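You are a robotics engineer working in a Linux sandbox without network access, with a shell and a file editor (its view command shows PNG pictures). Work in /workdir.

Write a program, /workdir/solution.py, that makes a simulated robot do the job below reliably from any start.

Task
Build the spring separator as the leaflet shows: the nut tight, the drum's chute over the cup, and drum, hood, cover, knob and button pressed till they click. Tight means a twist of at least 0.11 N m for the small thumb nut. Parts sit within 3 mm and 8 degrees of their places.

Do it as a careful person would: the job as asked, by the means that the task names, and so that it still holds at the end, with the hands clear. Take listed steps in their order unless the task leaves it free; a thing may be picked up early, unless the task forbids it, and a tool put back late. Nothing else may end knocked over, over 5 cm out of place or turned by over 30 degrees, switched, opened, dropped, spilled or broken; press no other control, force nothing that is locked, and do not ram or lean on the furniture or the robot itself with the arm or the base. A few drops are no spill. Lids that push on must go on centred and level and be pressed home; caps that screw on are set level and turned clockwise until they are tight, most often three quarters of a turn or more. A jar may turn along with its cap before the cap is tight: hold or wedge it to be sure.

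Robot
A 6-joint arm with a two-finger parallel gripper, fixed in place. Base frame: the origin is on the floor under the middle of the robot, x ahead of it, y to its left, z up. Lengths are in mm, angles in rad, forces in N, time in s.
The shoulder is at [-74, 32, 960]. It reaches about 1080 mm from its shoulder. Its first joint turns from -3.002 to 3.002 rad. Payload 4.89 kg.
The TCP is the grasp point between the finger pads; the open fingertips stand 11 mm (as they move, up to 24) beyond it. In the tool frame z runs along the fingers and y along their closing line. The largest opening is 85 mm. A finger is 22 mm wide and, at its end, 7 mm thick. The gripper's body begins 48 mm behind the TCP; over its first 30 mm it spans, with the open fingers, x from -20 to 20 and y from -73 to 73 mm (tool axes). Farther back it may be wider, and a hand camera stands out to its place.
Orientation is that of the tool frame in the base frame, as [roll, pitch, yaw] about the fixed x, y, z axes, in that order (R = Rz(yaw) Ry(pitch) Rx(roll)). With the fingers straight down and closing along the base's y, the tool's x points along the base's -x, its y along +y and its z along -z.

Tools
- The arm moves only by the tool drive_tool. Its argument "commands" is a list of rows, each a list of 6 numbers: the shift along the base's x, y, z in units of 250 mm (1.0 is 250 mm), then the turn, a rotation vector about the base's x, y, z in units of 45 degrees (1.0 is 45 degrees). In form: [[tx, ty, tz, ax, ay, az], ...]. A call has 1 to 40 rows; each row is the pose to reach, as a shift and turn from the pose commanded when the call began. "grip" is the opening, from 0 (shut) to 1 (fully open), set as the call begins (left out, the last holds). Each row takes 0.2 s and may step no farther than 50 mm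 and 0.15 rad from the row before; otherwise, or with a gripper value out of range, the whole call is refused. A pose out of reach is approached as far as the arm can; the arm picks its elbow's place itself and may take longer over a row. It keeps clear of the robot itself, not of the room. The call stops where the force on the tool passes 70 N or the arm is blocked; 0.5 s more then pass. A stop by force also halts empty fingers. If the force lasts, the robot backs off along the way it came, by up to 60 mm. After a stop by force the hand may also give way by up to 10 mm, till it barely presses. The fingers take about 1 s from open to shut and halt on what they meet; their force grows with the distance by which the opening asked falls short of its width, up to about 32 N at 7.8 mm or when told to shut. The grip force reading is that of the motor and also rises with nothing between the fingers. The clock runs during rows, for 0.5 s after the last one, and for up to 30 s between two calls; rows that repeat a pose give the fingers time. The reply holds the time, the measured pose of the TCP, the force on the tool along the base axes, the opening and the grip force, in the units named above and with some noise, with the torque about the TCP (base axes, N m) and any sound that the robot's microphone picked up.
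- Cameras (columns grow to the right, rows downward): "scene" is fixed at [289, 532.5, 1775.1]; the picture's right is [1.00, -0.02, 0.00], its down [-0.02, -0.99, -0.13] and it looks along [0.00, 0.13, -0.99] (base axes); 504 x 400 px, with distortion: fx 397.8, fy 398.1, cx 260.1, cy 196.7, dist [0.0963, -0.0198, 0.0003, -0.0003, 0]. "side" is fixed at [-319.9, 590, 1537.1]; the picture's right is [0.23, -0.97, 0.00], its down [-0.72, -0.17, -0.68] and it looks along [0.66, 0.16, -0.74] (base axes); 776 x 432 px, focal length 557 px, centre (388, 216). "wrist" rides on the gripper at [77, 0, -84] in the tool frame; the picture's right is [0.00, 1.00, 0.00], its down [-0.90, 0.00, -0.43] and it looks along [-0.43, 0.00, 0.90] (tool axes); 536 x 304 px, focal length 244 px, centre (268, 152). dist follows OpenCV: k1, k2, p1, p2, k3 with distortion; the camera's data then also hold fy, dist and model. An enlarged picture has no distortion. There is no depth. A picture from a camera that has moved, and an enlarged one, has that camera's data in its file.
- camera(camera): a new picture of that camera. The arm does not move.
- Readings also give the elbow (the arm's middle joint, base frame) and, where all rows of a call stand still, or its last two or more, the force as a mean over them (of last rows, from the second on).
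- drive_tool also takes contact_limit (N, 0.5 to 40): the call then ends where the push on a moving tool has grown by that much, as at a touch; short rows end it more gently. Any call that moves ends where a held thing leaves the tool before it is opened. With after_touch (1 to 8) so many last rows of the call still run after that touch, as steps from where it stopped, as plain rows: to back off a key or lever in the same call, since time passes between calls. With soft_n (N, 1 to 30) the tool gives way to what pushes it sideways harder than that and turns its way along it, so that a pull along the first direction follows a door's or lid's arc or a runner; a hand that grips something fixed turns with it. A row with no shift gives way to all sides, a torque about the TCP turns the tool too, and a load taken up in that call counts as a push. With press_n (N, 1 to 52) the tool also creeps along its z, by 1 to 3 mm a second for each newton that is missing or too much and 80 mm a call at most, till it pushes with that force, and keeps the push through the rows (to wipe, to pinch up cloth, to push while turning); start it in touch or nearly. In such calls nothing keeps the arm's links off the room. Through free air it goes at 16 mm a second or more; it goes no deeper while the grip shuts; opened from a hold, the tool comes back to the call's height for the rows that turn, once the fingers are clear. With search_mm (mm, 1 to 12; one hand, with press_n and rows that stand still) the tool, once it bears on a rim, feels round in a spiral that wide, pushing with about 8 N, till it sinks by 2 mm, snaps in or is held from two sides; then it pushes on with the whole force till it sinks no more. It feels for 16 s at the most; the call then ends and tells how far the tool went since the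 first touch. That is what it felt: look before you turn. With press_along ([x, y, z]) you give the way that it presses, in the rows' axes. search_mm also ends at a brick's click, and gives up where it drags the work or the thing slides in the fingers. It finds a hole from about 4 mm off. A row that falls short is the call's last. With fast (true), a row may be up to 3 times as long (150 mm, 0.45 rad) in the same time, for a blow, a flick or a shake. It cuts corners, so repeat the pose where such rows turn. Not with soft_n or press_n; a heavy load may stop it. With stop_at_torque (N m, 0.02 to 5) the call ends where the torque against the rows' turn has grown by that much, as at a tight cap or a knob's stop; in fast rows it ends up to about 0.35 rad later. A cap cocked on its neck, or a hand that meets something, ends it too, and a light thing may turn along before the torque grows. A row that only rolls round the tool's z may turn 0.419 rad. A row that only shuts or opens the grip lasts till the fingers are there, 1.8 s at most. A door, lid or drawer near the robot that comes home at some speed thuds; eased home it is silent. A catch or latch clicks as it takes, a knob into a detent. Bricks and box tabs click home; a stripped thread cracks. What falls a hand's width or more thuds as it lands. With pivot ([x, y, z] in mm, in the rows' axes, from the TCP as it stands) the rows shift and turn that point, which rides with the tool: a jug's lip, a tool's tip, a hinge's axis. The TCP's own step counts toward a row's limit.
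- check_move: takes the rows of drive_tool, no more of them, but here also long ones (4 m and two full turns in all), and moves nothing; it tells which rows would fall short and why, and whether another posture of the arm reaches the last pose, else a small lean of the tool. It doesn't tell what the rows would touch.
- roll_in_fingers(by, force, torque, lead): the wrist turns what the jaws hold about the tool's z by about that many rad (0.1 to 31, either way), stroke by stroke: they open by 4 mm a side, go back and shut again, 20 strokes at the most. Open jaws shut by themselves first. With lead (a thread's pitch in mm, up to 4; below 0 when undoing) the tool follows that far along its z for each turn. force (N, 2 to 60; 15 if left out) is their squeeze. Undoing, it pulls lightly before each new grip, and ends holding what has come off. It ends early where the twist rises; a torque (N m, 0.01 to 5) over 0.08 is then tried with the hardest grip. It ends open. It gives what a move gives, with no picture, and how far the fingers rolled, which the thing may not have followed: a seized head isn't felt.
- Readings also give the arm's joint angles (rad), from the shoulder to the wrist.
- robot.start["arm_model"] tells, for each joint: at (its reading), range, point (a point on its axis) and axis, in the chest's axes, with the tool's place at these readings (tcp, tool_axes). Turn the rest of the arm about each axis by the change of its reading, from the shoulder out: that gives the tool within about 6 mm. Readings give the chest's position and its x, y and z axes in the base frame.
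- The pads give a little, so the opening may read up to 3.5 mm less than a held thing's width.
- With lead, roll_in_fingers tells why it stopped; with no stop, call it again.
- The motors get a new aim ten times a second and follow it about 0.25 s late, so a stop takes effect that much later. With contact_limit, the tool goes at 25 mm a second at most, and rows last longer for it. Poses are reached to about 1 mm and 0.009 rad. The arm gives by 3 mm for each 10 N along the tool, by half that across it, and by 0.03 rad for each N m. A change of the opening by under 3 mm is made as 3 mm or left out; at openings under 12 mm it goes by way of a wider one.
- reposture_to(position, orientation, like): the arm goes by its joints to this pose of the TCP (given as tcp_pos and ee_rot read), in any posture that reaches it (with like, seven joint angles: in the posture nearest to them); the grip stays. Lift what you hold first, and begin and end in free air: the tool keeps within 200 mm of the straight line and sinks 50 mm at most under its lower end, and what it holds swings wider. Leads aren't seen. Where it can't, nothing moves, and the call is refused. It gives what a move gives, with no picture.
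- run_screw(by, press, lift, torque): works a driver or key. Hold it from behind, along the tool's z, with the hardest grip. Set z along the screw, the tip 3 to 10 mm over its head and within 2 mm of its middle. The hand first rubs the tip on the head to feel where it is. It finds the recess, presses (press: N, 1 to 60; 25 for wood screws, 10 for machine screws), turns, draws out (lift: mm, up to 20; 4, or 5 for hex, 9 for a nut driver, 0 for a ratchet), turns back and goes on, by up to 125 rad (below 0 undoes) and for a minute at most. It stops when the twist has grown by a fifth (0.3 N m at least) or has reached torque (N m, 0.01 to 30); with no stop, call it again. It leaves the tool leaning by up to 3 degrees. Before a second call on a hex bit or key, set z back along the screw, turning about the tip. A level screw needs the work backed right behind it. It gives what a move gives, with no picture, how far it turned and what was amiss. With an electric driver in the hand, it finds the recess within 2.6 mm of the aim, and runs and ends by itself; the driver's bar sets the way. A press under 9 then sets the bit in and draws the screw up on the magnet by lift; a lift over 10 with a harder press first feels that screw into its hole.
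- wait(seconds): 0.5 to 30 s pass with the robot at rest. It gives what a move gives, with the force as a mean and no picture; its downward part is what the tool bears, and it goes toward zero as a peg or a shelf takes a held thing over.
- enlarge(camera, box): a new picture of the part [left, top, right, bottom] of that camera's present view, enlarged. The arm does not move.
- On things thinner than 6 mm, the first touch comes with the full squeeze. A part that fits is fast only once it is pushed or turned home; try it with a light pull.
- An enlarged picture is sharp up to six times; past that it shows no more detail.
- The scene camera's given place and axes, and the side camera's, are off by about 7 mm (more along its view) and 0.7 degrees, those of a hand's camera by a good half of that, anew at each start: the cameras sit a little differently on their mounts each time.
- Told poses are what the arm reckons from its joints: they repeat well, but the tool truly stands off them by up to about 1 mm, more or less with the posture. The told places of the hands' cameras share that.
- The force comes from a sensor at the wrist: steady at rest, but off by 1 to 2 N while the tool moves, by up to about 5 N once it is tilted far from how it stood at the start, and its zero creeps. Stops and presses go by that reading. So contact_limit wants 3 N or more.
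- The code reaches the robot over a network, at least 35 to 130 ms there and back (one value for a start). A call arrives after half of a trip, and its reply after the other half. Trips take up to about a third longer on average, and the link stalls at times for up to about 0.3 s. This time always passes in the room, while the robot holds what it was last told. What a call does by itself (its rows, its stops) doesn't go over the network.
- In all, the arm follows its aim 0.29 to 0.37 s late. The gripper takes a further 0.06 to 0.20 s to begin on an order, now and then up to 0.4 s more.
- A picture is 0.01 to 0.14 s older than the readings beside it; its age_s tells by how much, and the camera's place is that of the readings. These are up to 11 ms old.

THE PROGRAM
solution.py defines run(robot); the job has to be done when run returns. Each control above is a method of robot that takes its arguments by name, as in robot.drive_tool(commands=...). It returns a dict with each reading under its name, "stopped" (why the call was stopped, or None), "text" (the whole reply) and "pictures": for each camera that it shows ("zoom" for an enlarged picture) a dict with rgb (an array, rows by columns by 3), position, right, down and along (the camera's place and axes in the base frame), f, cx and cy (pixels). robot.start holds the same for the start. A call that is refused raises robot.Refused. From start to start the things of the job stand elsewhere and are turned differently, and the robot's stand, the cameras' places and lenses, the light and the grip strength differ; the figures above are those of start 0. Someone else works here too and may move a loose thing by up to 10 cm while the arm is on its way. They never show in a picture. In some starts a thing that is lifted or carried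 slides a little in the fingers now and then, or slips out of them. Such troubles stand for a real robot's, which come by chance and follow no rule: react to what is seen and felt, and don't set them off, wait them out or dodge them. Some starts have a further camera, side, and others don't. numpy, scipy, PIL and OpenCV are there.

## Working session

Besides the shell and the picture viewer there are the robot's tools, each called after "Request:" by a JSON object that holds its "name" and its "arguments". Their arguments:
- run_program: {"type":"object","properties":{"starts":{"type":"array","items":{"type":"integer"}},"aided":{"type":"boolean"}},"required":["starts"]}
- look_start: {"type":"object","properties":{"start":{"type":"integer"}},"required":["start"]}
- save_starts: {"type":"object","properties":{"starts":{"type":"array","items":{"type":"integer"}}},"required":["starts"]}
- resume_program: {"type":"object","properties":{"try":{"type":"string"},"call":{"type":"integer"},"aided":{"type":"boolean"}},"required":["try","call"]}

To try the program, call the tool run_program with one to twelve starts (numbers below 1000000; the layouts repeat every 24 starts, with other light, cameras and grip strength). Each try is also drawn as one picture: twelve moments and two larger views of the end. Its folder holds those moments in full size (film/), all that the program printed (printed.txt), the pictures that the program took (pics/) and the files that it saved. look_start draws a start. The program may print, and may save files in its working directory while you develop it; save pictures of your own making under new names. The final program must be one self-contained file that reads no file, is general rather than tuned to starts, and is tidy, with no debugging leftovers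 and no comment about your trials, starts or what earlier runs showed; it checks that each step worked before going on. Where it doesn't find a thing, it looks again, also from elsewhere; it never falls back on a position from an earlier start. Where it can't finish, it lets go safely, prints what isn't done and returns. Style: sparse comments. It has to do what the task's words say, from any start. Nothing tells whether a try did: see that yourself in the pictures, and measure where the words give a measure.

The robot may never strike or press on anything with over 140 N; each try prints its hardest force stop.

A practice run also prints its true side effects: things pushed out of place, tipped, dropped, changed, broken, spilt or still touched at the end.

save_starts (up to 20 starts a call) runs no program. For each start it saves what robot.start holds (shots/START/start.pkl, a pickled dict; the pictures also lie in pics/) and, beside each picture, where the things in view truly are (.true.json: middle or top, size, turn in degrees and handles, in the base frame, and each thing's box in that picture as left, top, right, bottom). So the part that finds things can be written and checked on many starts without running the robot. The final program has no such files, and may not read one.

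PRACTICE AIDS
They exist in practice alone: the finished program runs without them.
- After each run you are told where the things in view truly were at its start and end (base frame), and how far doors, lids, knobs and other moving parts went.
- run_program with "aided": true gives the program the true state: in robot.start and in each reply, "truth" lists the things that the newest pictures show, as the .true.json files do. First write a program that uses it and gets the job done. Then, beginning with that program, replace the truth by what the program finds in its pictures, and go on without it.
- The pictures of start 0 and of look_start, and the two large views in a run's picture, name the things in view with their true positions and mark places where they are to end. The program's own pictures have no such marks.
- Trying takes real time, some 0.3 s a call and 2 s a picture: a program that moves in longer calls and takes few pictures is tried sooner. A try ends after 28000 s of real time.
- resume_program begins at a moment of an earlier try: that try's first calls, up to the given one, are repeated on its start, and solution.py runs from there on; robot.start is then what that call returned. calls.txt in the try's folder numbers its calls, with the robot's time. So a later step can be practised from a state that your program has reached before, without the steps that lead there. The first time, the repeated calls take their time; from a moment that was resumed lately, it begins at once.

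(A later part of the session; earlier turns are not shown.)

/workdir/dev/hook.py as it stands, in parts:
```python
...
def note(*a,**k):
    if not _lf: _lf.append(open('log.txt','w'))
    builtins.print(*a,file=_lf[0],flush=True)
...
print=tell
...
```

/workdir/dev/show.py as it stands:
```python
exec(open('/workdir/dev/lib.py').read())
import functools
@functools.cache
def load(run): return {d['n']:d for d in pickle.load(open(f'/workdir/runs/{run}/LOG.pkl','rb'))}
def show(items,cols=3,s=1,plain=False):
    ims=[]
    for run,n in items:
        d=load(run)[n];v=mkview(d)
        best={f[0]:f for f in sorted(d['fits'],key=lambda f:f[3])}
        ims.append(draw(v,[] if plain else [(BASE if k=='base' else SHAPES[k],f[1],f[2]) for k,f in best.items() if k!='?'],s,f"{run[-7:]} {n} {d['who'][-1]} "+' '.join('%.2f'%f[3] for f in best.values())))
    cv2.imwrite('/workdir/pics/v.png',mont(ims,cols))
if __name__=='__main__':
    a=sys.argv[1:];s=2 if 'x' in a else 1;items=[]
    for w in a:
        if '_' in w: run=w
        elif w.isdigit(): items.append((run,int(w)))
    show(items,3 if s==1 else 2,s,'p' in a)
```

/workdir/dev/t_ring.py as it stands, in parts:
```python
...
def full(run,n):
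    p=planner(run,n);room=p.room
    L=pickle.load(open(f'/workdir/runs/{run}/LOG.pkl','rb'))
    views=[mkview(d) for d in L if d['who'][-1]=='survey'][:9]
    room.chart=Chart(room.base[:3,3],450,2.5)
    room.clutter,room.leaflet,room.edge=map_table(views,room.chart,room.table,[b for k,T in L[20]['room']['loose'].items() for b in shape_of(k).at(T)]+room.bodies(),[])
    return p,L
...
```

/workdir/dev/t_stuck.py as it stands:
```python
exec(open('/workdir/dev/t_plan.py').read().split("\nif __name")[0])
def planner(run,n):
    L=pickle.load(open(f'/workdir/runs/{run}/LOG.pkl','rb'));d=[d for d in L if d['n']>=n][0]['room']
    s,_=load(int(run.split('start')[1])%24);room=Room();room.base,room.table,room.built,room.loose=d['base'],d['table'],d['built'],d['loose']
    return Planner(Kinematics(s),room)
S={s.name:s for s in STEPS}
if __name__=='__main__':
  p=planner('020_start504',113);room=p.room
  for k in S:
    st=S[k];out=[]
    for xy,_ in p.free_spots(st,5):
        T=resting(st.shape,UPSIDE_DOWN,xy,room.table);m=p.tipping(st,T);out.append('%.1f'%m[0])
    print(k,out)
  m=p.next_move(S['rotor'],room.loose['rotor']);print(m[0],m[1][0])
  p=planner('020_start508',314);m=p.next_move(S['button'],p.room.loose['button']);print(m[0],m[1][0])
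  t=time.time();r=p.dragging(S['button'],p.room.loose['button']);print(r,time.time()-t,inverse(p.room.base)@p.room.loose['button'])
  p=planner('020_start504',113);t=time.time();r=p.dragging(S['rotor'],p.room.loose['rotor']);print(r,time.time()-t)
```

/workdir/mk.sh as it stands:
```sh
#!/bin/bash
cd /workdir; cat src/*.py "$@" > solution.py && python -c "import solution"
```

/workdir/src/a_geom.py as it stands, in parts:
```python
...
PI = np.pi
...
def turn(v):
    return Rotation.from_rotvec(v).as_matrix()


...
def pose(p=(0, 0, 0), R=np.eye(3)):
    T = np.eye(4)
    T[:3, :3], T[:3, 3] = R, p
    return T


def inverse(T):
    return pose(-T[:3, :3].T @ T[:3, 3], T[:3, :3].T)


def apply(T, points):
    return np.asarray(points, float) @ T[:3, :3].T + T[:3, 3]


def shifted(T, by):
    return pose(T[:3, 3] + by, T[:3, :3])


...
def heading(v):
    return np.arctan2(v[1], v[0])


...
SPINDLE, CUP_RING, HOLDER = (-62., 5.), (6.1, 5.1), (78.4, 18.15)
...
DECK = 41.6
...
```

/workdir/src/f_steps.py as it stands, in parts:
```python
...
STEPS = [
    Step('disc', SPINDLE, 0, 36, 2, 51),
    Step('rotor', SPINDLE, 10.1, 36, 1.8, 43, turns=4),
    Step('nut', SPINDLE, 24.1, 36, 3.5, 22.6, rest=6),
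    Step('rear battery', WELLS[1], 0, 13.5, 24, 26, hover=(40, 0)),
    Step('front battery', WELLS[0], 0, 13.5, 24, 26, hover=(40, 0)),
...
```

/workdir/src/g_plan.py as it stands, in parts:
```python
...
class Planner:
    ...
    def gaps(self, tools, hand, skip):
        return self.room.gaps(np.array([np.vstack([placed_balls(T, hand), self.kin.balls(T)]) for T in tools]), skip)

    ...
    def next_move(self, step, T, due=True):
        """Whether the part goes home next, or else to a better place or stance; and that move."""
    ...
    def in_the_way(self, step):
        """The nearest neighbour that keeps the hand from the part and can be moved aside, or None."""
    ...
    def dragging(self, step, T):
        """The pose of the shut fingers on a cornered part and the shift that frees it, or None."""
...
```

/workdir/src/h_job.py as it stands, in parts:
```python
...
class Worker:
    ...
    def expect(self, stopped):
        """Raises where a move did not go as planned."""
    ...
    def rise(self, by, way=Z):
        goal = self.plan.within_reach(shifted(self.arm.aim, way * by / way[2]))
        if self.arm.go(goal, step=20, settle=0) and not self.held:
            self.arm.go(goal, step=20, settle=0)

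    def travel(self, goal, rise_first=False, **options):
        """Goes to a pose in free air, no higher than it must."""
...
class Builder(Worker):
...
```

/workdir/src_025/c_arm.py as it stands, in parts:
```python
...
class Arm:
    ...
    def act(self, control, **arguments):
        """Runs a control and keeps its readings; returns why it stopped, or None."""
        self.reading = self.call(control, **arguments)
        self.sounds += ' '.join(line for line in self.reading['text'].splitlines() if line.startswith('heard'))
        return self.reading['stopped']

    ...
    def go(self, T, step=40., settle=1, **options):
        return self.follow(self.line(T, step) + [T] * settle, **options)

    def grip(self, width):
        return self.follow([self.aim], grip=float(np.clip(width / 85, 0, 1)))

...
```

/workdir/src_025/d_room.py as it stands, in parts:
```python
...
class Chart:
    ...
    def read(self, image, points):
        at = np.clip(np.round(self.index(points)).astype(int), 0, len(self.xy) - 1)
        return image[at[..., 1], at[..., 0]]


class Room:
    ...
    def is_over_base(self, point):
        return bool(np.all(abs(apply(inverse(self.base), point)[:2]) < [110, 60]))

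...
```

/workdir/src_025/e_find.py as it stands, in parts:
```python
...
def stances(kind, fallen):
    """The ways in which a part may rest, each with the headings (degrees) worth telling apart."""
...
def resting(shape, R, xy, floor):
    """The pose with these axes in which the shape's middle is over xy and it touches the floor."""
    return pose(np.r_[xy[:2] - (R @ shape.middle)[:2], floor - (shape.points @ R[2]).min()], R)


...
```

```bash
cd /workdir && sed -n '15,200p' runs/028_start4823/log.txt | cut -c1-300
```

```text
   drum [ 25.83 844.9  769.07] yaw 140.2 tilt 90.0
   ring [ 72.6  741.09 739.55] yaw 0.0 tilt 0.0
   hood [ 33.07 637.33 739.55] yaw 0.0 tilt 0.0
   hopper [183.65 892.42 739.55] yaw 0.0 tilt 0.0 cpu 78.0
  #19 drive t=178 13 {'grip': 1.0} [223.0, 755.0, 900.5] F [-0.5, -0.1, 0.0] M [0.0, -0.06, -0.01] w 85.1 0.0
  @20 check_base base support 0.96 [282.21 735.2  739.66] yaw -0.4 tilt 0.0
  @21 check_base nut fit 0.16 [220.21 740.48 813.44] yaw -0.4 tilt 0.0
  #22 drive t=179 4 {'grip': 1.0} [283.8, 756.2, 979.5] F [-0.4, -0.3, -0.3] M [0.03, -0.04, -0.02] w 85.1 0.1
search ('nut', '[275.   744.5  781.15] yaw 0.0 tilt 0.0') cpu 2.0
next_move ('nut', True, 11.8, 22.6, 'lean', 0, 0, 'q6', array([0.24, 0.31]), array([220.22, 740.57])) cpu 0.1
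  #27 drive t=183 5 {'grip': 1.0} [284.5, 756.2, 877.8] F [0.2, 0.1, -0.2] M [-0.02, 0.02, 0.0] w 85.1 0.0
  @28 inspect nut fit 0.92 [275.93 743.67 780.83] yaw 0.0 tilt 0.0
  @28 inspect nut fit 0.92 [275.93 743.67 780.84] yaw 0.0 tilt 0.0
  @28 inspect nut support 0.92 [275.93 743.67 780.84] yaw 0.0 tilt 0.0
  @28 inspect nut support 0.92 [275.93 743.67 780.84] yaw 0.0 tilt 0.0
next_move ('nut', True, 12.2, 22.6, 'lean', 0, 0, 'q6', array([0.24, 0.31]), array([220.22, 740.57])) cpu 0.1
  #29 drive t=185 5 {'grip': 0.0} [275.9, 743.8, 869.0] F [-0.2, 0.0, 0.0] M [-0.01, -0.01, -0.01] w 0.0 25.0
  #30 drive t=188 7 {'contact_limit': 7} [275.9, 743.9, 827.5] F [0.4, -0.1, 0.6] M [0.0, 0.07, 0.0] w 0.0 25.4
  #31 drive t=190 8 {'contact_limit': 4} [275.9, 743.8, 821.0] F [-0.1, 0.0, 1.1] M [0.01, -0.01, 0.0] w 0.0 25.3 stopped in row 7: the force on the tool changed by as much as was asked; the commanded pose now lies on the row's line, as far along as the tool got
  #32 drive t=192 7 {'press_n': 5, 'press_along': [0.0, 0.0, -1.0], 'contact_limit': 12} [272.3, 750.6, 821.3] F [-0.7, 0.4, 0.7] M [0.01, -0.01, 0.01] w 0.0 25.2 stopped in row 5: the force on the tool changed by as much as was asked; the commanded pose now lies on the row's line, as far along as t
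  #33 drive t=193 3 {} [272.2, 750.2, 880.9] F [-0.2, -0.2, -0.2] M [0.04, 0.0, -0.02] w 0.0 25.7
  #34 drive t=194 3 {'grip': 1.0} [223.4, 755.3, 900.9] F [0.2, -0.3, -0.2] M [0.05, 0.04, -0.01] w 76.8 0.0
  @35 check_base base support 0.96 [282.26 735.17 739.56] yaw -0.4 tilt 0.0
  @36 check_base nut fit 0.15 [220.29 740.56 810.99] yaw -0.4 tilt 0.0
  #37 drive t=196 4 {'grip': 1.0} [276.8, 765.6, 980.3] F [-0.2, 0.3, -0.2] M [-0.04, -0.04, 0.0] w 85.1 0.0
search ('nut', '[274.8  743.1  781.15] yaw 0.0 tilt 0.0') cpu 2.0
next_move ('nut', True, 12.1, 22.6, 'lean', 0, 0, 'q6', array([0.24, 0.31]), array([220.25, 740.6 ])) cpu 0.1
  #42 drive t=200 5 {'grip': 1.0} [284.3, 754.6, 877.8] F [0.0, -0.4, 0.6] M [0.05, 0.01, 0.0] w 85.1 0.1
  @43 inspect nut fit 0.92 [276.23 743.3  780.82] yaw 0.0 tilt 0.0
  @43 inspect nut fit 0.93 [276.24 743.3  780.82] yaw 0.0 tilt 0.0
  @43 inspect nut support 0.93 [276.24 743.3  780.82] yaw 0.0 tilt 0.0
  @43 inspect nut support 0.93 [276.24 743.3  780.82] yaw 0.0 tilt 0.0
next_move ('nut', True, 12.4, 22.6, 'lean', 0, 0, 'q6', array([0.24, 0.31]), array([220.25, 740.6 ])) cpu 0.1
  #44 drive t=202 2 {'grip': 0.44} [276.8, 743.1, 848.5] F [0.0, -0.1, -0.4] M [0.01, 0.01, 0.0] w 38.4 0.0
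  #45 drive t=203 3 {} [276.7, 743.3, 833.4] F [-0.5, 0.1, 0.0] M [-0.01, -0.06, 0.02] w 38.0 0.2
  @46 inspect nut fit 0.97 [276.65 743.9  780.7 ] yaw -130.0 tilt 0.0
  @46 inspect nut support 0.97 [276.65 743.9  780.7 ] yaw -130.0 tilt 0.0
  #47 drive t=205 4 {'contact_limit': 7} [276.6, 744.0, 811.6] F [0.0, 0.0, 0.0] M [-0.01, 0.0, 0.0] w 38.4 0.1
  #48 drive t=206 1 {'grip': 0.0} [276.6, 744.0, 811.6] F [0.4, -0.3, 0.4] M [0.02, 0.03, -0.01] w 21.3 37.6
  #49 drive t=207 1 {} [276.7, 744.2, 831.8] F [0.2, 0.2, -0.8] M [-0.02, 0.04, 0.0] w 21.3 38.1
  #50 drive t=209 5 {} [227.8, 749.2, 878.3] F [0.0, -0.1, -0.2] M [0.01, 0.02, 0.01] w 21.3 37.5
  @51 check_hold nut support 0.92 [228.09 749.23 847.4 ] yaw -130.6 tilt 0.1
hold nut True shift [-0.12 -0.12 -0.01] turn [-0.01  0.12 -0.  ]
  @52 check_base base support 0.98 [282.31 735.15 739.57] yaw -0.4 tilt 0.0
  #54 drive t=210 1 {} [219.8, 741.0, 862.4] F [0.1, 0.1, 0.1] M [0.0, 0.04, 0.01] w 21.3 37.3
  #55 drive t=211 2 {} [219.9, 741.0, 856.6] F [-0.7, 0.0, 0.0] M [0.02, -0.09, 0.0] w 21.3 37.6
  #56 drive t=212 3 {} [220.0, 740.9, 852.4] F [0.0, -0.1, -0.1] M [0.01, 0.0, 0.02] w 21.3 37.7
  #57 drive t=214 7 {'contact_limit': 5} [220.7, 741.3, 841.3] F [-0.6, 0.6, 0.6] M [-0.02, -0.07, 0.0] w 21.3 37.7 stopped in row 6: the force on the tool changed by as much as was asked; the commanded pose now lies on the row's line, as far along as the tool got
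  @58 check_base base support 0.96 [283.08 735.38 739.26] yaw -0.3 tilt 0.0
lower ('nut', True, array([1.18, 4.94])) cpu 0.1
  #59 roll_ t=277 0 {'by': 31.0, 'force': 15.0, 'torque': 0.16, 'lead': 1.0} [220.6, 741.0, 839.3] F [-0.1, -0.1, 0.3] M [0.01, -0.01, -0.01] w 32.5 0.1 fingers rolled: 17.977 strokes: 7
  #60 roll_ t=337 0 {'by': 31.0, 'force': 15.0, 'torque': 0.16, 'lead': 1.0} [220.4, 740.9, 836.3] F [0.1, 0.0, 0.0] M [0.01, 0.05, 0.01] w 32.5 0.0 fingers rolled: 15.708 strokes: 6
  #61 roll_ t=370 0 {'by': 31.0, 'force': 15.0, 'torque': 0.16, 'lead': 1.0} [220.4, 740.8, 835.8] F [-0.2, 0.1, 0.1] M [0.0, -0.02, 0.0] w 32.5 0.1 fingers rolled: 3.56 strokes: 4 stopped: the twist at the wrist rose to the torque asked for
  #62 drive t=372 1 {'grip': 0.35} [220.4, 740.8, 835.8] F [-0.2, 0.2, -0.2] M [-0.01, -0.02, 0.0] w 29.3 0.0
  #63 drive t=373 2 {} [220.5, 740.5, 862.9] F [-0.2, -0.3, -0.1] M [0.04, -0.01, 0.01] w 29.3 0.2
  @64 check_base base support 0.98 [282.33 735.19 739.49] yaw -0.3 tilt 0.0
  @65 check_base nut support 1.00 [220.3  740.54 805.85] yaw -130.3 tilt 0.0
finish ('nut', True, array([-0.04,  0.07,  0.47]), '') cpu 0.1
MISSES []
  #66 drive t=374 3 {} [220.1, 740.2, 912.2] F [0.0, -0.1, -0.4] M [0.0, 0.0, 0.0] w 29.3 0.1
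real 236 s, 66 calls
```

```bash
cd /workdir && nproc && cat > dev/t_holes.py <<'E'
exec(open('/workdir/dev/t_ring.py').read().split("\nif __name")[0])
from multiprocessing import Pool
run=sys.argv[1]
p,L=full(run,25);room=p.room;ALL=dict(L[20]['room']['loose'])
def job(a):
    k,seed=a;rng=np.random.default_rng(seed);st=STEPS[k]
    room.built={s.name:s.home for s in STEPS[:k]};room.loose={s.name:ALL[s.name] for s in STEPS[k+1:]}
    sts=stances(st.kind,True)
    for _ in range(300):
        i=rng.integers(len(sts));R=turn(Z*rng.uniform(0,2*PI))@sts[i][0]
        loc=np.r_[rng.uniform(-150,150),rng.uniform(-105,105),0];xy=apply(room.base,loc)
        over=room.is_over_base(xy);T=resting(st.shape,R,xy,room.table+DECK*over)
        pts=np.vstack([apply(T,st.shape.points),apply(T,st.shape.middle)[None]])
        dense=np.vstack([pts,(pts+pts[-1])/2])
        inring=np.all(np.linalg.norm(apply(inverse(room.base),pts[pts[:,2]<room.table+DECK+4.7])[:,:2]-CUP_RING,axis=1)<23) and over and 'cup' not in room.built
        g=room.gaps(np.c_[dense+Z*(5 if inring else .5),np.zeros(len(dense))][None])
        if g[0][0]>-.1 and g[2][0]>0: break
    else: return None
    room.loose[st.name]=T;p.moved=set()
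    m=p.next_move(st,T)
    r='ok' if m[1][1] else 'nb' if p.in_the_way(st) else 'drag' if p.dragging(st,T) else 'NONE'
    return st.name,'up' if T[2,2]>.65 else 'head' if T[2,2]<-.65 else 'side',bool(over),r,np.round(loc[:2]).tolist(),round(float(np.degrees(heading((inverse(room.base)@T)[:3,2]))))
if __name__=='__main__':
    import collections
    res=[r for r in Pool().map(job,[(k,1000*k+s) for k in range(13) for s in range(int(sys.argv[2]))],1) if r]
    for st in STEPS: print(st.name,dict(collections.Counter(r[3] for r in res if r[0]==st.name)))
    for r in res:
        if r[3]=='NONE': print(r)
E
OMP_NUM_THREADS=1 timeout 560 python dev/t_holes.py 026_start4823 40
```

```text
2
disc {'ok': 40}
rotor {'ok': 36, 'nb': 1, 'drag': 3}
nut {'ok': 35, 'drag': 3, 'nb': 2}
rear battery {'ok': 40}
front battery {'ok': 38, 'drag': 1, 'nb': 1}
button {'ok': 35, 'drag': 5}
knob {'ok': 35, 'drag': 5}
cover {'ok': 40}
cup {'ok': 40}
drum {'ok': 39, 'drag': 1}
ring {'ok': 40}
hood {'ok': 40}
hopper {'ok': 31, 'drag': 6, 'NONE': 3}
('hopper', 'side', True, 'NONE', [-6.0, -55.0], 180)
('hopper', 'side', True, 'NONE', [-46.0, -53.0], 25)
('hopper', 'side', True, 'NONE', [24.0, 48.0], -19)
```

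```bash
cd /workdir && OMP_NUM_THREADS=1 timeout 280 python dev/t_holes.py 022_start2407 24; OMP_NUM_THREADS=1 timeout 280 python dev/t_holes.py 023_start2412 24
```

```text
disc {'ok': 22, 'NONE': 1, 'nb': 1}
rotor {'ok': 16, 'drag': 5, 'NONE': 2, 'nb': 1}
nut {'drag': 1, 'ok': 21, 'NONE': 2}
rear battery {'ok': 23, 'nb': 1}
front battery {'ok': 24}
button {'ok': 16, 'NONE': 2, 'drag': 6}
knob {'ok': 21, 'drag': 2, 'NONE': 1}
cover {'ok': 19, 'nb': 1, 'drag': 3, 'NONE': 1}
cup {'ok': 21, 'drag': 2, 'NONE': 1}
drum {'drag': 1, 'ok': 22, 'NONE': 1}
ring {'ok': 23, 'drag': 1}
hood {'ok': 19, 'NONE': 4, 'drag': 1}
hopper {'NONE': 3, 'ok': 17, 'drag': 4}
('disc', 'up', False, 'NONE', [-107.0, 94.0], 0)
('rotor', 'up', False, 'NONE', [-85.0, 102.0], 0)
('rotor', 'up', False, 'NONE', [-104.0, 91.0], 0)
('nut', 'side', False, 'NONE', [-91.0, 92.0], -174)
('nut', 'head', False, 'NONE', [-139.0, -52.0], -133)
('button', 'up', False, 'NONE', [-130.0, 17.0], 0)
('button', 'up', False, 'NONE', [-138.0, -20.0], 0)
('knob', 'up', False, 'NONE', [-91.0, 89.0], 0)
('cover', 'head', False, 'NONE', [-78.0, 103.0], 114)
('cup', 'side', False, 'NONE', [-113.0, 82.0], 26)
('drum', 'up', False, 'NONE', [-97.0, 93.0], 0)
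('hood', 'head', False, 'NONE', [-86.0, 96.0], 97)
('hood', 'up', False, 'NONE', [-66.0, 93.0], 0)
('hood', 'up', True, 'NONE', [-95.0, 57.0], 0)
('hood', 'up', False, 'NONE', [-87.0, 95.0], 0)
('hopper', 'up', False, 'NONE', [-105.0, 100.0], 0)
('hopper', 'head', True, 'NONE', [-109.0, 45.0], 94)
('hopper', 'side', False, 'NONE', [-112.0, -92.0], 98)
disc {'ok': 24}
rotor {'ok': 21, 'drag': 1, 'nb': 2}
nut {'ok': 23, 'drag': 1}
rear battery {'ok': 23, 'nb': 1}
front battery {'ok': 24}
button {'ok': 19, 'nb': 1, 'drag': 4}
knob {'ok': 21, 'drag': 2, 'nb': 1}
cover {'ok': 24}
cup {'ok': 24}
drum {'ok': 24}
ring {'ok': 24}
hood {'ok': 24}
hopper {'ok': 20, 'drag': 4}
```

```bash
cd /workdir && cat > dev/inject2.py <<'E'


TODO={'rotor','nut','button','knob'};RNG=[None]
del STEPS[7:]
_line_up=Builder.line_up
def line_up(self,step,local):
    if step.name in TODO:
        TODO.discard(step.name);arm,h=self.arm,self.held
        r=RNG[0]=RNG[0] or np.random.default_rng(int(abs(self.room.base[:3,3].sum())*100))
        off=r.uniform(-9,9,2)*(step.name!='rotor')
        P=self.room.base@pose((*(off+CUP_RING),DECK+r.uniform(8,30)*(1 if step.name!='rotor' else .35)+4),local[:3,:3])
        self.travel(shifted(P@inverse(h.T),Z*30));arm.go(P@inverse(h.T))
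        arm.grip(h.grasp.width+8);arm.act('wait',seconds=.5);self.rise(20);arm.grip(0)
        note('DROP',NCALL[0],step.name)
        self.expect('the held thing left the tool')
    return _line_up(self,step,local)
Builder.line_up=line_up
E
./mk.sh dev/hook.py dev/inject2.py
```

```text
(no output)
```

Request:
{"name": "run_program", "arguments": {"starts": [4824,4826,4831,4839,4840,4844]}}

```text
start 4824: the program ran to its end; ended at 581 s after 330 calls; force stops 0; side effects: none; picture: runs/029_start4824/film.png
truly, at the start (base frame, mm): separator base middle [305.0, 745.0, 779.0], turned 0.0 degrees; floor disc middle [178.0, 612.0, 745.0], turned -18.0 degrees; rotor middle [274.0, 613.0, 747.0], turned -82.0 degrees; catch cup middle [392.0, 584.0, 758.0], turned -103.0 degrees; baffle ring middle [140.0, 734.0, 749.0], turned -178.0 degrees; hopper middle [211.0, 864.0, 758.0], turned -46.0 degrees; battery middle [509.0, 765.0, 765.0], turned -135.0 degrees; battery middle [513.0, 655.0, 765.0], turned 78.0 degrees; small thumb nut middle [460.0, 755.0, 747.0], turned 171.0 degrees; separator drum middle [74.0, 822.0, 765.0], turned -179.0 degrees; drum hood middle [87.0, 612.0, 750.0], turned 87.0 degrees; battery cover middle [487.0, 872.0, 761.0], turned 46.0 degrees; speed knob middle [464.0, 648.0, 749.0], turned -137.0 degrees; run button middle [303.0, 891.0, 747.0], turned -19.0 degrees
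truly, at the end (base frame, mm): separator base middle [305.0, 745.0, 779.0], turned 0.0 degrees; floor disc middle [243.0, 750.0, 787.0], turned -31.0 degrees; rotor middle [242.0, 750.0, 799.0], turned -90.0 degrees; catch cup middle [392.0, 584.0, 758.0], turned -103.0 degrees; baffle ring middle [140.0, 734.0, 749.0], turned -178.0 degrees; hopper middle [211.0, 864.0, 758.0], turned -46.0 degrees; battery middle [383.0, 747.0, 807.0], turned -134.0 degrees; battery middle [383.0, 779.0, 807.0], turned 157.0 degrees; small thumb nut middle [243.0, 750.0, 813.0], turned -164.0 degrees; separator drum middle [74.0, 822.0, 765.0], turned -179.0 degrees; drum hood middle [87.0, 612.0, 750.0], turned 87.0 degrees; battery cover middle [487.0, 872.0, 761.0], turned 46.0 degrees; speed knob middle [383.0, 703.0, 791.0], turned -88.0 degrees; run button middle [333.0, 702.0, 790.0], turned 51.0 degrees; punch middle [624.0, 666.0, 767.0], turned 0.0 degrees; lock nest middle [615.0, 740.0, 753.0], turned -7.0 degrees
real 466 s, 330 calls

start 4826: the program ran to its end; ended at 594 s after 322 calls; force stops 0; side effects: none; picture: runs/029_start4826/film.png
truly, at the start (base frame, mm): separator base middle [550.0, 513.0, 779.0], turned -46.0 degrees; floor disc middle [332.0, 482.0, 745.0], turned -50.0 degrees; rotor middle [434.0, 390.0, 747.0], turned -114.0 degrees; catch cup middle [712.0, 541.0, 758.0], turned 159.0 degrees; baffle ring middle [405.0, 627.0, 749.0], turned -31.0 degrees; hopper middle [569.0, 659.0, 758.0], turned 47.0 degrees; battery middle [786.0, 463.0, 765.0], turned -177.0 degrees; battery middle [453.0, 468.0, 765.0], turned 85.0 degrees; small thumb nut middle [490.0, 317.0, 747.0], turned -17.0 degrees; separator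 drum middle [469.0, 714.0, 765.0], turned 110.0 degrees; drum hood middle [268.0, 586.0, 750.0], turned -47.0 degrees; battery cover middle [703.0, 385.0, 761.0], turned -76.0 degrees; speed knob middle [382.0, 525.0, 749.0], turned -169.0 degrees; run button middle [664.0, 578.0, 747.0], turned -127.0 degrees; triangle ring middle [211.0, 653.0, 745.0], turned -25.0 degrees; round ring middle [221.0, 741.0, 745.0], turned -45.0 degrees
truly, at the end (base frame, mm): separator base middle [550.0, 513.0, 779.0], turned -46.0 degrees; floor disc middle [511.0, 561.0, 787.0], turned -107.0 degrees; rotor middle [510.0, 562.0, 799.0], turned -137.0 degrees; catch cup middle [712.0, 541.0, 758.0], turned 159.0 degrees; baffle ring middle [405.0, 627.0, 749.0], turned -31.0 degrees; hopper middle [569.0, 659.0, 758.0], turned 47.0 degrees; battery middle [628.0, 480.0, 807.0], turned -163.0 degrees; battery middle [605.0, 458.0, 807.0], turned 88.0 degrees; small thumb nut middle [511.0, 561.0, 813.0], turned -18.0 degrees; separator drum middle [469.0, 714.0, 765.0], turned 110.0 degrees; drum hood middle [268.0, 586.0, 750.0], turned -47.0 degrees; battery cover middle [703.0, 385.0, 761.0], turned -76.0 degrees; speed knob middle [574.0, 428.0, 791.0], turned -23.0 degrees; run button middle [538.0, 463.0, 790.0], turned -50.0 degrees; punch middle [700.0, 242.0, 767.0], turned -45.0 degrees; lock nest middle [746.0, 301.0, 753.0], turned -52.0 degrees
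real 444 s, 322 calls

start 4831: the program ran to its end; ended at 647 s after 369 calls; force stops 0; side effects: none; picture: runs/029_start4831/film.png
truly, at the start (base frame, mm): separator base middle [324.0, 860.0, 779.0], turned -91.0 degrees; floor disc middle [152.0, 622.0, 745.0], turned -63.0 degrees; rotor middle [259.0, 671.0, 747.0], turned -3.0 degrees; catch cup middle [509.0, 645.0, 758.0], turned 177.0 degrees; baffle ring middle [100.0, 738.0, 749.0], turned 30.0 degrees; hopper middle [201.0, 789.0, 758.0], turned 148.0 degrees; battery middle [213.0, 909.0, 765.0], turned -95.0 degrees; battery middle [432.0, 821.0, 765.0], turned 37.0 degrees; small thumb nut middle [417.0, 703.0, 747.0], turned -112.0 degrees; separator drum middle [73.0, 900.0, 765.0], turned 139.0 degrees; drum hood middle [63.0, 640.0, 750.0], turned 23.0 degrees; battery cover middle [514.0, 878.0, 761.0], turned 114.0 degrees; speed knob middle [441.0, 627.0, 749.0], turned 153.0 degrees; run button middle [346.0, 650.0, 747.0], turned -131.0 degrees; sample case middle [-240.0, 730.0, 750.0], turned 0.0 degrees; triangle ring middle [-13.0, 662.0, 745.0], turned 20.0 degrees
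truly, at the end (base frame, mm): separator base middle [315.0, 827.0, 779.0], turned -91.0 degrees; floor disc middle [321.0, 889.0, 787.0], turned -94.0 degrees; rotor middle [321.0, 889.0, 799.0], turned -1.0 degrees; catch cup middle [509.0, 645.0, 758.0], turned 177.0 degrees; baffle ring middle [100.0, 738.0, 749.0], turned 30.0 degrees; hopper middle [201.0, 789.0, 758.0], turned 148.0 degrees; battery middle [348.0, 749.0, 807.0], turned -36.0 degrees; battery middle [315.0, 749.0, 807.0], turned -23.0 degrees; small thumb nut middle [321.0, 889.0, 813.0], turned -40.0 degrees; separator drum middle [73.0, 900.0, 765.0], turned 139.0 degrees; drum hood middle [63.0, 640.0, 750.0], turned 23.0 degrees; battery cover middle [514.0, 878.0, 761.0], turned 114.0 degrees; speed knob middle [272.0, 750.0, 791.0], turned -73.0 degrees; run button middle [272.0, 800.0, 790.0], turned 101.0 degrees; wedge cord lock middle [-12.0, 800.0, 746.0], turned -25.0 degrees; triangle ring middle [-13.0, 662.0, 745.0], turned 20.0 degrees
real 488 s, 369 calls

start 4839: the program ran to its end; ended at 624 s after 338 calls; force stops 0; side effects: none; picture: runs/029_start4839/film.png
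truly, at the start (base frame, mm): separator base middle [746.0, 3.0, 779.0], turned -101.0 degrees; floor disc middle [583.0, 133.0, 745.0], turned -95.0 degrees; rotor middle [619.0, 9.0, 747.0], turned -57.0 degrees; catch cup middle [601.0, -144.0, 758.0], turned 152.0 degrees; baffle ring middle [709.0, 198.0, 749.0], turned -74.0 degrees; hopper middle [877.0, 31.0, 758.0], turned -121.0 degrees; battery middle [859.0, -230.0, 765.0], turned -6.0 degrees; battery middle [909.0, -177.0, 765.0], turned -136.0 degrees; small thumb nut middle [803.0, 172.0, 747.0], turned 120.0 degrees; separator drum middle [900.0, 157.0, 765.0], turned -7.0 degrees; drum hood middle [584.0, 212.0, 750.0], turned -92.0 degrees; battery cover middle [779.0, -234.0, 761.0], turned 0.0 degrees; speed knob middle [796.0, -165.0, 749.0], turned 162.0 degrees; run button middle [630.0, -55.0, 747.0], turned 49.0 degrees; locating pin middle [624.0, -366.0, 764.0], turned -90.0 degrees; locating pin middle [624.0, -324.0, 764.0], turned -90.0 degrees
truly, at the end (base frame, mm): separator base middle [746.0, 3.0, 779.0], turned -101.0 degrees; floor disc middle [762.0, 63.0, 787.0], turned 5.0 degrees; rotor middle [762.0, 64.0, 799.0], turned 79.0 degrees; catch cup middle [601.0, -144.0, 758.0], turned 152.0 degrees; baffle ring middle [709.0, 198.0, 749.0], turned -74.0 degrees; hopper middle [877.0, 31.0, 758.0], turned -121.0 degrees; battery middle [732.0, -74.0, 807.0], turned -7.0 degrees; battery middle [765.0, -80.0, 807.0], turned -167.0 degrees; small thumb nut middle [762.0, 63.0, 813.0], turned 65.0 degrees; separator drum middle [900.0, 157.0, 765.0], turned -7.0 degrees; drum hood middle [584.0, 212.0, 750.0], turned -92.0 degrees; battery cover middle [779.0, -234.0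, 761.0], turned 0.0 degrees; speed knob middle [690.0, -66.0, 791.0], turned 30.0 degrees; run button middle [698.0, -16.0, 790.0], turned 45.0 degrees; punch middle [666.0, -324.0, 767.0], turned -90.0 degrees; lock nest middle [740.0, -315.0, 753.0], turned -97.0 degrees
real 474 s, 338 calls

start 4840: the program ran to its end; ended at 529 s after 294 calls; force stops 0; side effects: none; picture: runs/029_start4840/film.png
truly, at the start (base frame, mm): separator base middle [528.0, -470.0, 779.0], turned -134.0 degrees; floor disc middle [496.0, -272.0, 745.0], turned 94.0 degrees; rotor middle [437.0, -410.0, 747.0], turned 130.0 degrees; catch cup middle [361.0, -469.0, 758.0], turned 84.0 degrees; baffle ring middle [655.0, -257.0, 749.0], turned -137.0 degrees; hopper middle [790.0, -427.0, 758.0], turned 24.0 degrees; battery middle [494.0, -698.0, 765.0], turned 171.0 degrees; battery middle [402.0, -323.0, 765.0], turned -135.0 degrees; small thumb nut middle [214.0, -520.0, 747.0], turned 44.0 degrees; separator drum middle [719.0, -354.0, 765.0], turned 48.0 degrees; drum hood middle [591.0, -192.0, 750.0], turned -91.0 degrees; battery cover middle [579.0, -600.0, 761.0], turned 145.0 degrees; speed knob middle [674.0, -512.0, 749.0], turned 164.0 degrees; run button middle [370.0, -655.0, 747.0], turned 112.0 degrees; triangle ring middle [653.0, -141.0, 745.0], turned -115.0 degrees; round ring middle [741.0, -150.0, 745.0], turned -135.0 degrees
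truly, at the end (base frame, mm): separator base middle [528.0, -470.0, 779.0], turned -134.0 degrees; floor disc middle [574.0, -429.0, 787.0], turned 104.0 degrees; rotor middle [574.0, -429.0, 799.0], turned 136.0 degrees; catch cup middle [361.0, -469.0, 758.0], turned 84.0 degrees; baffle ring middle [655.0, -257.0, 749.0], turned -137.0 degrees; hopper middle [790.0, -427.0, 758.0], turned 24.0 degrees; battery middle [499.0, -550.0, 807.0], turned -163.0 degrees; battery middle [475.0, -528.0, 807.0], turned -128.0 degrees; small thumb nut middle [574.0, -429.0, 813.0], turned 20.0 degrees; separator drum middle [719.0, -354.0, 765.0], turned 48.0 degrees; drum hood middle [591.0, -192.0, 750.0], turned -91.0 degrees; battery cover middle [579.0, -600.0, 761.0], turned 145.0 degrees; speed knob middle [443.0, -498.0, 791.0], turned 136.0 degrees; run button middle [477.0, -461.0, 790.0], turned -157.0 degrees; lock nest middle [301.0, -675.0, 753.0], turned -142.0 degrees; punch middle [242.0, -629.0, 767.0], turned -135.0 degrees
real 389 s, 294 calls

start 4844: the program ran to its end; ended at 566 s after 312 calls; force stops 0; side effects: none; picture: runs/029_start4844/film.png
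truly, at the start (base frame, mm): separator base middle [305.0, 745.0, 779.0], turned 0.0 degrees; floor disc middle [201.0, 863.0, 745.0], turned 112.0 degrees; rotor middle [69.0, 650.0, 747.0], turned -17.0 degrees; catch cup middle [550.0, 603.0, 758.0], turned 17.0 degrees; baffle ring middle [342.0, 584.0, 749.0], turned 46.0 degrees; hopper middle [494.0, 897.0, 758.0], turned 147.0 degrees; battery middle [459.0, 692.0, 765.0], turned -25.0 degrees; battery middle [468.0, 570.0, 765.0], turned -135.0 degrees; small thumb nut middle [355.0, 838.0, 747.0], turned -3.0 degrees; separator drum middle [82.0, 812.0, 765.0], turned -172.0 degrees; drum hood middle [196.0, 609.0, 750.0], turned -8.0 degrees; battery cover middle [496.0, 798.0, 761.0], turned -13.0 degrees; speed knob middle [552.0, 691.0, 749.0], turned -74.0 degrees; run button middle [125.0, 656.0, 747.0], turned -155.0 degrees
truly, at the end (base frame, mm): separator base middle [305.0, 745.0, 779.0], turned 0.0 degrees; floor disc middle [243.0, 750.0, 787.0], turned 41.0 degrees; rotor middle [243.0, 750.0, 799.0], turned -90.0 degrees; catch cup middle [550.0, 603.0, 758.0], turned 17.0 degrees; baffle ring middle [342.0, 584.0, 749.0], turned 46.0 degrees; hopper middle [494.0, 897.0, 758.0], turned 147.0 degrees; battery middle [383.0, 746.0, 807.0], turned 64.0 degrees; battery middle [382.0, 779.0, 807.0], turned -116.0 degrees; small thumb nut middle [243.0, 750.0, 813.0], turned -33.0 degrees; separator drum middle [82.0, 812.0, 765.0], turned -172.0 degrees; drum hood middle [196.0, 609.0, 750.0], turned -8.0 degrees; battery cover middle [496.0, 798.0, 761.0], turned -13.0 degrees; speed knob middle [383.0, 703.0, 791.0], turned 66.0 degrees; run button middle [333.0, 702.0, 790.0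], turned -21.0 degrees; punch middle [624.0, 666.0, 767.0], turned 0.0 degrees; lock nest middle [615.0, 740.0, 753.0], turned -7.0 degrees
real 438 s, 312 calls
```

```bash
cd /workdir && for d in runs/029_*; do echo == $d; grep -h '^TROUBLE\|^DROP\|^lower.*False\|press_n.: 5,' $d/log.txt | cut -c1-90 | tr '\n' ';'; echo; done
```

```text
== runs/029_start4824
DROP 57 rotor;TROUBLE 58 rotor the rotor slipped in the fingers;DROP 113 nut;TROUBLE 114 nut the nut slipped in the fingers;TROUBLE 131 nut the nut is not where it should be;TROUBLE 146 nut the nut is not where it should be;TROUBLE 205 front battery the front battery is not where it should be;DROP 248 button;TROUBLE 249 button the button slipped in the fingers;DROP 297 knob;TROUBLE 298 knob the knob slipped in the fingers;
== runs/029_start4826
DROP 57 rotor;TROUBLE 58 rotor the rotor slipped in the fingers;DROP 113 nut;TROUBLE 114 nut the nut slipped in the fingers;TROUBLE 128 nut the nut is not where it should be;TROUBLE 143 nut the nut is not where it should be;DROP 234 button;TROUBLE 235 button the button slipped in the fingers;DROP 289 knob;TROUBLE 290 knob the knob slipped in the fingers;
== runs/029_start4831
TROUBLE 48 rotor the rotor is not where it should be;DROP 68 rotor;TROUBLE 69 rotor the rotor slipped in the fingers;DROP 123 nut;TROUBLE 124 nut the nut slipped in the fingers;DROP 221 button;TROUBLE 222 button the button slipped in the fingers;DROP 276 knob;TROUBLE 277 knob the knob slipped in the fingers;TROUBLE 301 knob the knob slipped in the fingers;
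== runs/029_start4839
DROP 57 rotor;TROUBLE 58 rotor the rotor slipped in the fingers;DROP 111 nut;TROUBLE 112 nut the nut slipped in the fingers;TROUBLE 135 nut the nut is not where it should be;DROP 226 button;TROUBLE 227 button the button slipped in the fingers;TROUBLE 250 button the button is not where it should be;DROP 305 knob;TROUBLE 306 knob the knob slipped in the fingers;
== runs/029_start4840
TROUBLE 27 disc the disc is not where it should be;DROP 68 rotor;TROUBLE 69 rotor the rotor slipped in the fingers;DROP 117 nut;TROUBLE 118 nut the nut slipped in the fingers;DROP 206 button;TROUBLE 207 button the button slipped in the fingers;DROP 261 knob;TROUBLE 262 knob the knob slipped in the fingers;
== runs/029_start4844
DROP 58 rotor;TROUBLE 59 rotor the rotor slipped in the fingers;DROP 103 nut;TROUBLE 104 nut the nut slipped in the fingers;TROUBLE 118 nut the nut is not where it should be;TROUBLE 133 nut the nut is not where it should be;DROP 224 button;TROUBLE 225 button the button slipped in the fingers;DROP 279 knob;TROUBLE 280 knob the knob slipped in the fingers;
```

```bash
cd /workdir && for s in 4824 4826 4844; do echo == $s; awk '/^DROP.*nut/{f=1} /^lower \(.nut/{f=0} f' runs/029_start$s/log.txt | grep -v '^  #' | cut -c1-150 | uniq | head -32; done
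```

```text
== 4824
DROP 113 nut
TROUBLE 114 nut the nut slipped in the fingers
  @117 check_base base support 0.97 [305.01 744.94 739.78] yaw -0.2 tilt 0.0
  @118 check_base nut fit 0.16 [243.11 750.19 805.85] yaw -0.1 tilt 0.0
search ('nut', '[254.11 739.14 815.03] yaw 0.0 tilt 0.0') cpu 1.5
next_move ('nut', True, 2.9, 22.6, 'lean', 0, 0, 'q6', array([-1.13, -1.11]), array([243.02, 750.15])) cpu 0.1
  @125 inspect nut fit 0.29 [236.32 732.16 826.41] yaw 5.9 tilt 90.0
  @125 inspect nut support 0.61 [236.32 732.16 826.41] yaw 5.9 tilt 90.0
examine ('nut', 127, '[254.3  745.35 835.27] yaw -7.1 tilt 70.7', array([248.46, 742.26, 837.59])) cpu 2.5
  @127 examine nut fit 0.30 [254.3  745.35 835.27] yaw -7.1 tilt 70.7
  @127 examine nut support 0.56 [254.3  745.35 835.27] yaw -7.1 tilt 70.7
TROUBLE 131 nut the nut is not where it should be
  @135 scene_base base support 0.94 [305.12 745.05 739.43] yaw -0.2 tilt 0.0
survey 
   rear battery [514.04 654.36 739.43] yaw 0.0 tilt 0.0
   front battery [510.59 764.12 739.43] yaw 0.0 tilt 0.0
   button [304.35 891.57 739.43] yaw 0.0 tilt 0.0
   knob [464.5  646.84 739.43] yaw 0.0 tilt 0.0
   nut [615.24 808.22 739.43] yaw 0.0 tilt 0.0 cpu 13.1
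search ('nut', '[615.24 808.22 739.43] yaw 0.0 tilt 0.0') cpu 13.1
next_move ('nut', False, 6.4, 22.6, 'lean', 16, 16, 'q6', array([-0.22, -0.06]), array([305.01, 624.99])) cpu 0.4
  @146 inspect nut fit 0.39 [627.27 829.72 750.71] yaw -130.1 tilt 90.0
  @146 inspect nut support 0.53 [627.27 829.72 750.71] yaw -130.1 tilt 90.0
TROUBLE 146 nut the nut is not where it should be
  @149 check_base base support 0.97 [305.4  744.81 739.27] yaw -0.2 tilt 0.0
  @150 check_base nut fit 0.20 [243.36 750.12 809.57] yaw -0.2 tilt 0.0
search ('nut', '[303.74 748.79 780.84] yaw 0.0 tilt 0.0') cpu 2.3
next_move ('nut', True, 13.3, 22.6, 'lean', 0, 0, 'q6', array([-0.49, -0.06]), array([243.48, 750.07])) cpu 0.1
  @157 inspect nut fit 0.91 [303.56 748.81 781.02] yaw 0.0 tilt 0.0
  @157 inspect nut support 0.91 [303.56 748.81 781.02] yaw 0.0 tilt 0.0
next_move ('nut', True, 13.2, 22.6, 'lean', 0, 0, 'q6', array([-0.49, -0.06]), array([243.48, 750.07])) cpu 0.1
  @160 inspect nut fit 0.95 [303.67 748.99 781.11] yaw -90.0 tilt 0.0
== 4826
DROP 113 nut
TROUBLE 114 nut the nut slipped in the fingers
search ('nut', '[509.11 542.45 814.61] yaw 0.0 tilt 0.0') cpu 3.0
next_move ('nut', True, 2.8, 22.6, 'lean', 0, 0, 'q6', array([-0.71,  0.65]), array([511.83, 561.28])) cpu 0.1
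  @122 inspect nut fit 0.33 [504.36 542.86 825.86] yaw -54.9 tilt 90.0
  @122 inspect nut support 0.55 [504.36 542.86 825.86] yaw -54.9 tilt 90.0
examine ('nut', 126, '[510.24 555.9  790.87] yaw 2.1 tilt 93.8', array([510.44, 548.92, 790.4 ])) cpu 2.2
  @126 examine nut fit 0.36 [510.24 555.9  790.87] yaw 2.1 tilt 93.8
TROUBLE 128 nut the nut is not where it should be
  @132 scene_base base support 0.97 [550.28 513.26 738.86] yaw -46.5 tilt 0.0
survey 
   rear battery [785.94 461.71 739.01] yaw 0.0 tilt 0.0
   button [664.86 577.53 739.01] yaw 0.0 tilt 0.0
   knob [381.75 524.99 739.01] yaw 0.0 tilt 0.0
   nut [807.85 354.34 750.36] yaw -149.9 tilt 90.0
   front battery [507.11 421.01 739.01] yaw 0.0 tilt 0.0 cpu 15.4
search ('nut', '[807.85 354.34 750.36] yaw -149.9 tilt 90.0') cpu 15.4
next_move ('nut', False, 5.6, 22.6, 'lean', 12, 12, 'q6', array([-0.26, -1.32]), array([610.78, 339.79])) cpu 1.9
  @143 inspect nut fit 0.44 [795.93 353.85 750.15] yaw 12.4 tilt 90.0
  @143 inspect nut support 0.52 [795.93 353.85 750.15] yaw 12.4 tilt 90.0
TROUBLE 143 nut the nut is not where it should be
  @146 check_base base support 0.94 [550.63 512.63 738.57] yaw -46.6 tilt 0.0
  @147 check_base nut fit 0.20 [511.59 561.34 807.12] yaw -46.6 tilt 0.0
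search ('nut', '[560.58 507.76 780.61] yaw 0.0 tilt 0.0') cpu 3.6
next_move ('nut', True, 13.8, 22.6, 'lean', 0, 0, 'q6', array([0.25, 0.65]), array([511.62, 561.25])) cpu 0.1
  @154 inspect nut fit 0.94 [561.84 507.34 780.76] yaw 0.0 tilt 0.0
  @154 inspect nut fit 0.94 [561.85 507.34 780.74] yaw 0.0 tilt 0.0
  @154 inspect nut support 0.94 [561.85 507.34 780.74] yaw 0.0 tilt 0.0
next_move ('nut', True, 13.6, 22.6, 'lean', 0, 0, 'q6', array([0.08, 0.65]), array([511.62, 561.25])) cpu 0.1
  @157 inspect nut fit 0.95 [561.96 507.66 780.85] yaw -150.0 tilt 0.0
  @157 inspect nut support 0.95 [561.96 507.66 780.85] yaw -150.0 tilt 0.0
  @162 check_hold nut support 1.00 [523.56 562.29 846.42] yaw -176.4 tilt 0.3
== 4844
DROP 103 nut
TROUBLE 104 nut the nut slipped in the fingers
search ('nut', '[254.43 739.15 814.58] yaw 0.0 tilt 0.0') cpu 0.9
next_move ('nut', True, 2.8, 22.6, 'lean', 0, 0, 'q6', array([-1.31, -1.11]), array([241.72, 750.06])) cpu 0.1
  @112 inspect nut fit 0.29 [255.71 739.16 825.9 ] yaw -29.6 tilt 90.0
  @112 inspect nut support 0.51 [255.71 739.16 825.9 ] yaw -29.6 tilt 90.0
examine ('nut', 114, '[240.01 743.73 834.45] yaw 145.6 tilt 108.4', array([246.64, 743.29, 832.24])) cpu 1.8
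  @114 examine nut fit 0.24 [240.01 743.73 834.45] yaw 145.6 tilt 108.4
  @114 examine nut support 0.52 [240.01 743.73 834.45] yaw 145.6 tilt 108.4
TROUBLE 118 nut the nut is not where it should be
  @122 scene_base base support 0.95 [303.71 744.51 738.95] yaw -0.3 tilt 0.0
survey 
   rear battery [466.08 568.45 738.98] yaw 0.0 tilt 0.0
   front battery [458.13 690.29 738.98] yaw 0.0 tilt 0.0
   button [122.17 655.85 738.98] yaw 0.0 tilt 0.0
   knob [550.67 688.92 738.98] yaw 0.0 tilt 0.0
   nut [618.66 821.96 750.33] yaw -101.7 tilt 90.0 cpu 10.1
search ('nut', '[618.66 821.96 750.33] yaw -101.7 tilt 90.0') cpu 10.1
next_move ('nut', False, 5.8, 22.6, 'lean', 36, 36, 'q6', array([-0.53,  1.09]), array([130.36, 727.09])) cpu 1.9
  @133 inspect nut fit 0.33 [602.87 804.16 750.24] yaw 4.3 tilt 90.0
  @133 inspect nut support 0.42 [602.87 804.16 750.24] yaw 4.3 tilt 90.0
TROUBLE 133 nut the nut is not where it should be
  @136 check_base base support 0.95 [304.26 744.47 738.45] yaw -0.3 tilt 0.0
  @137 check_base nut fit 0.14 [242.34 749.92 809.23] yaw -0.3 tilt 0.0
search ('nut', '[316.96 744.54 780.58] yaw 0.0 tilt 0.0') cpu 2.3
next_move ('nut', True, 12.9, 22.6, 'lean', 0, 0, 'q6', array([ 0.02, -0.06]), array([242.48, 749.84])) cpu 0.1
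  @144 inspect nut fit 0.92 [316.87 744.27 780.39] yaw 0.0 tilt 0.0
  @144 inspect nut support 0.92 [316.87 744.27 780.39] yaw 0.0 tilt 0.0
next_move ('nut', True, 13.0, 22.6, 'lean', 0, 0, 'q6', array([ 0.02, -0.06]), array([242.48, 749.84])) cpu 0.1
  @147 inspect nut fit 0.94 [316.84 744.42 780.55] yaw -120.0 tilt 0.0
  @147 inspect nut support 0.94 [316.84 744.42 780.55] yaw -120.0 tilt 0.0
  @152 check_hold nut support 1.00 [246.08 761.68 845.61] yaw -110.4 tilt 0.1
```

```bash
cd /workdir && python dev/show.py 029_start4824 120 121 122 029_start4826 117 118 119 029_start4844 107 108 109 p
```

```text
(no output)
```

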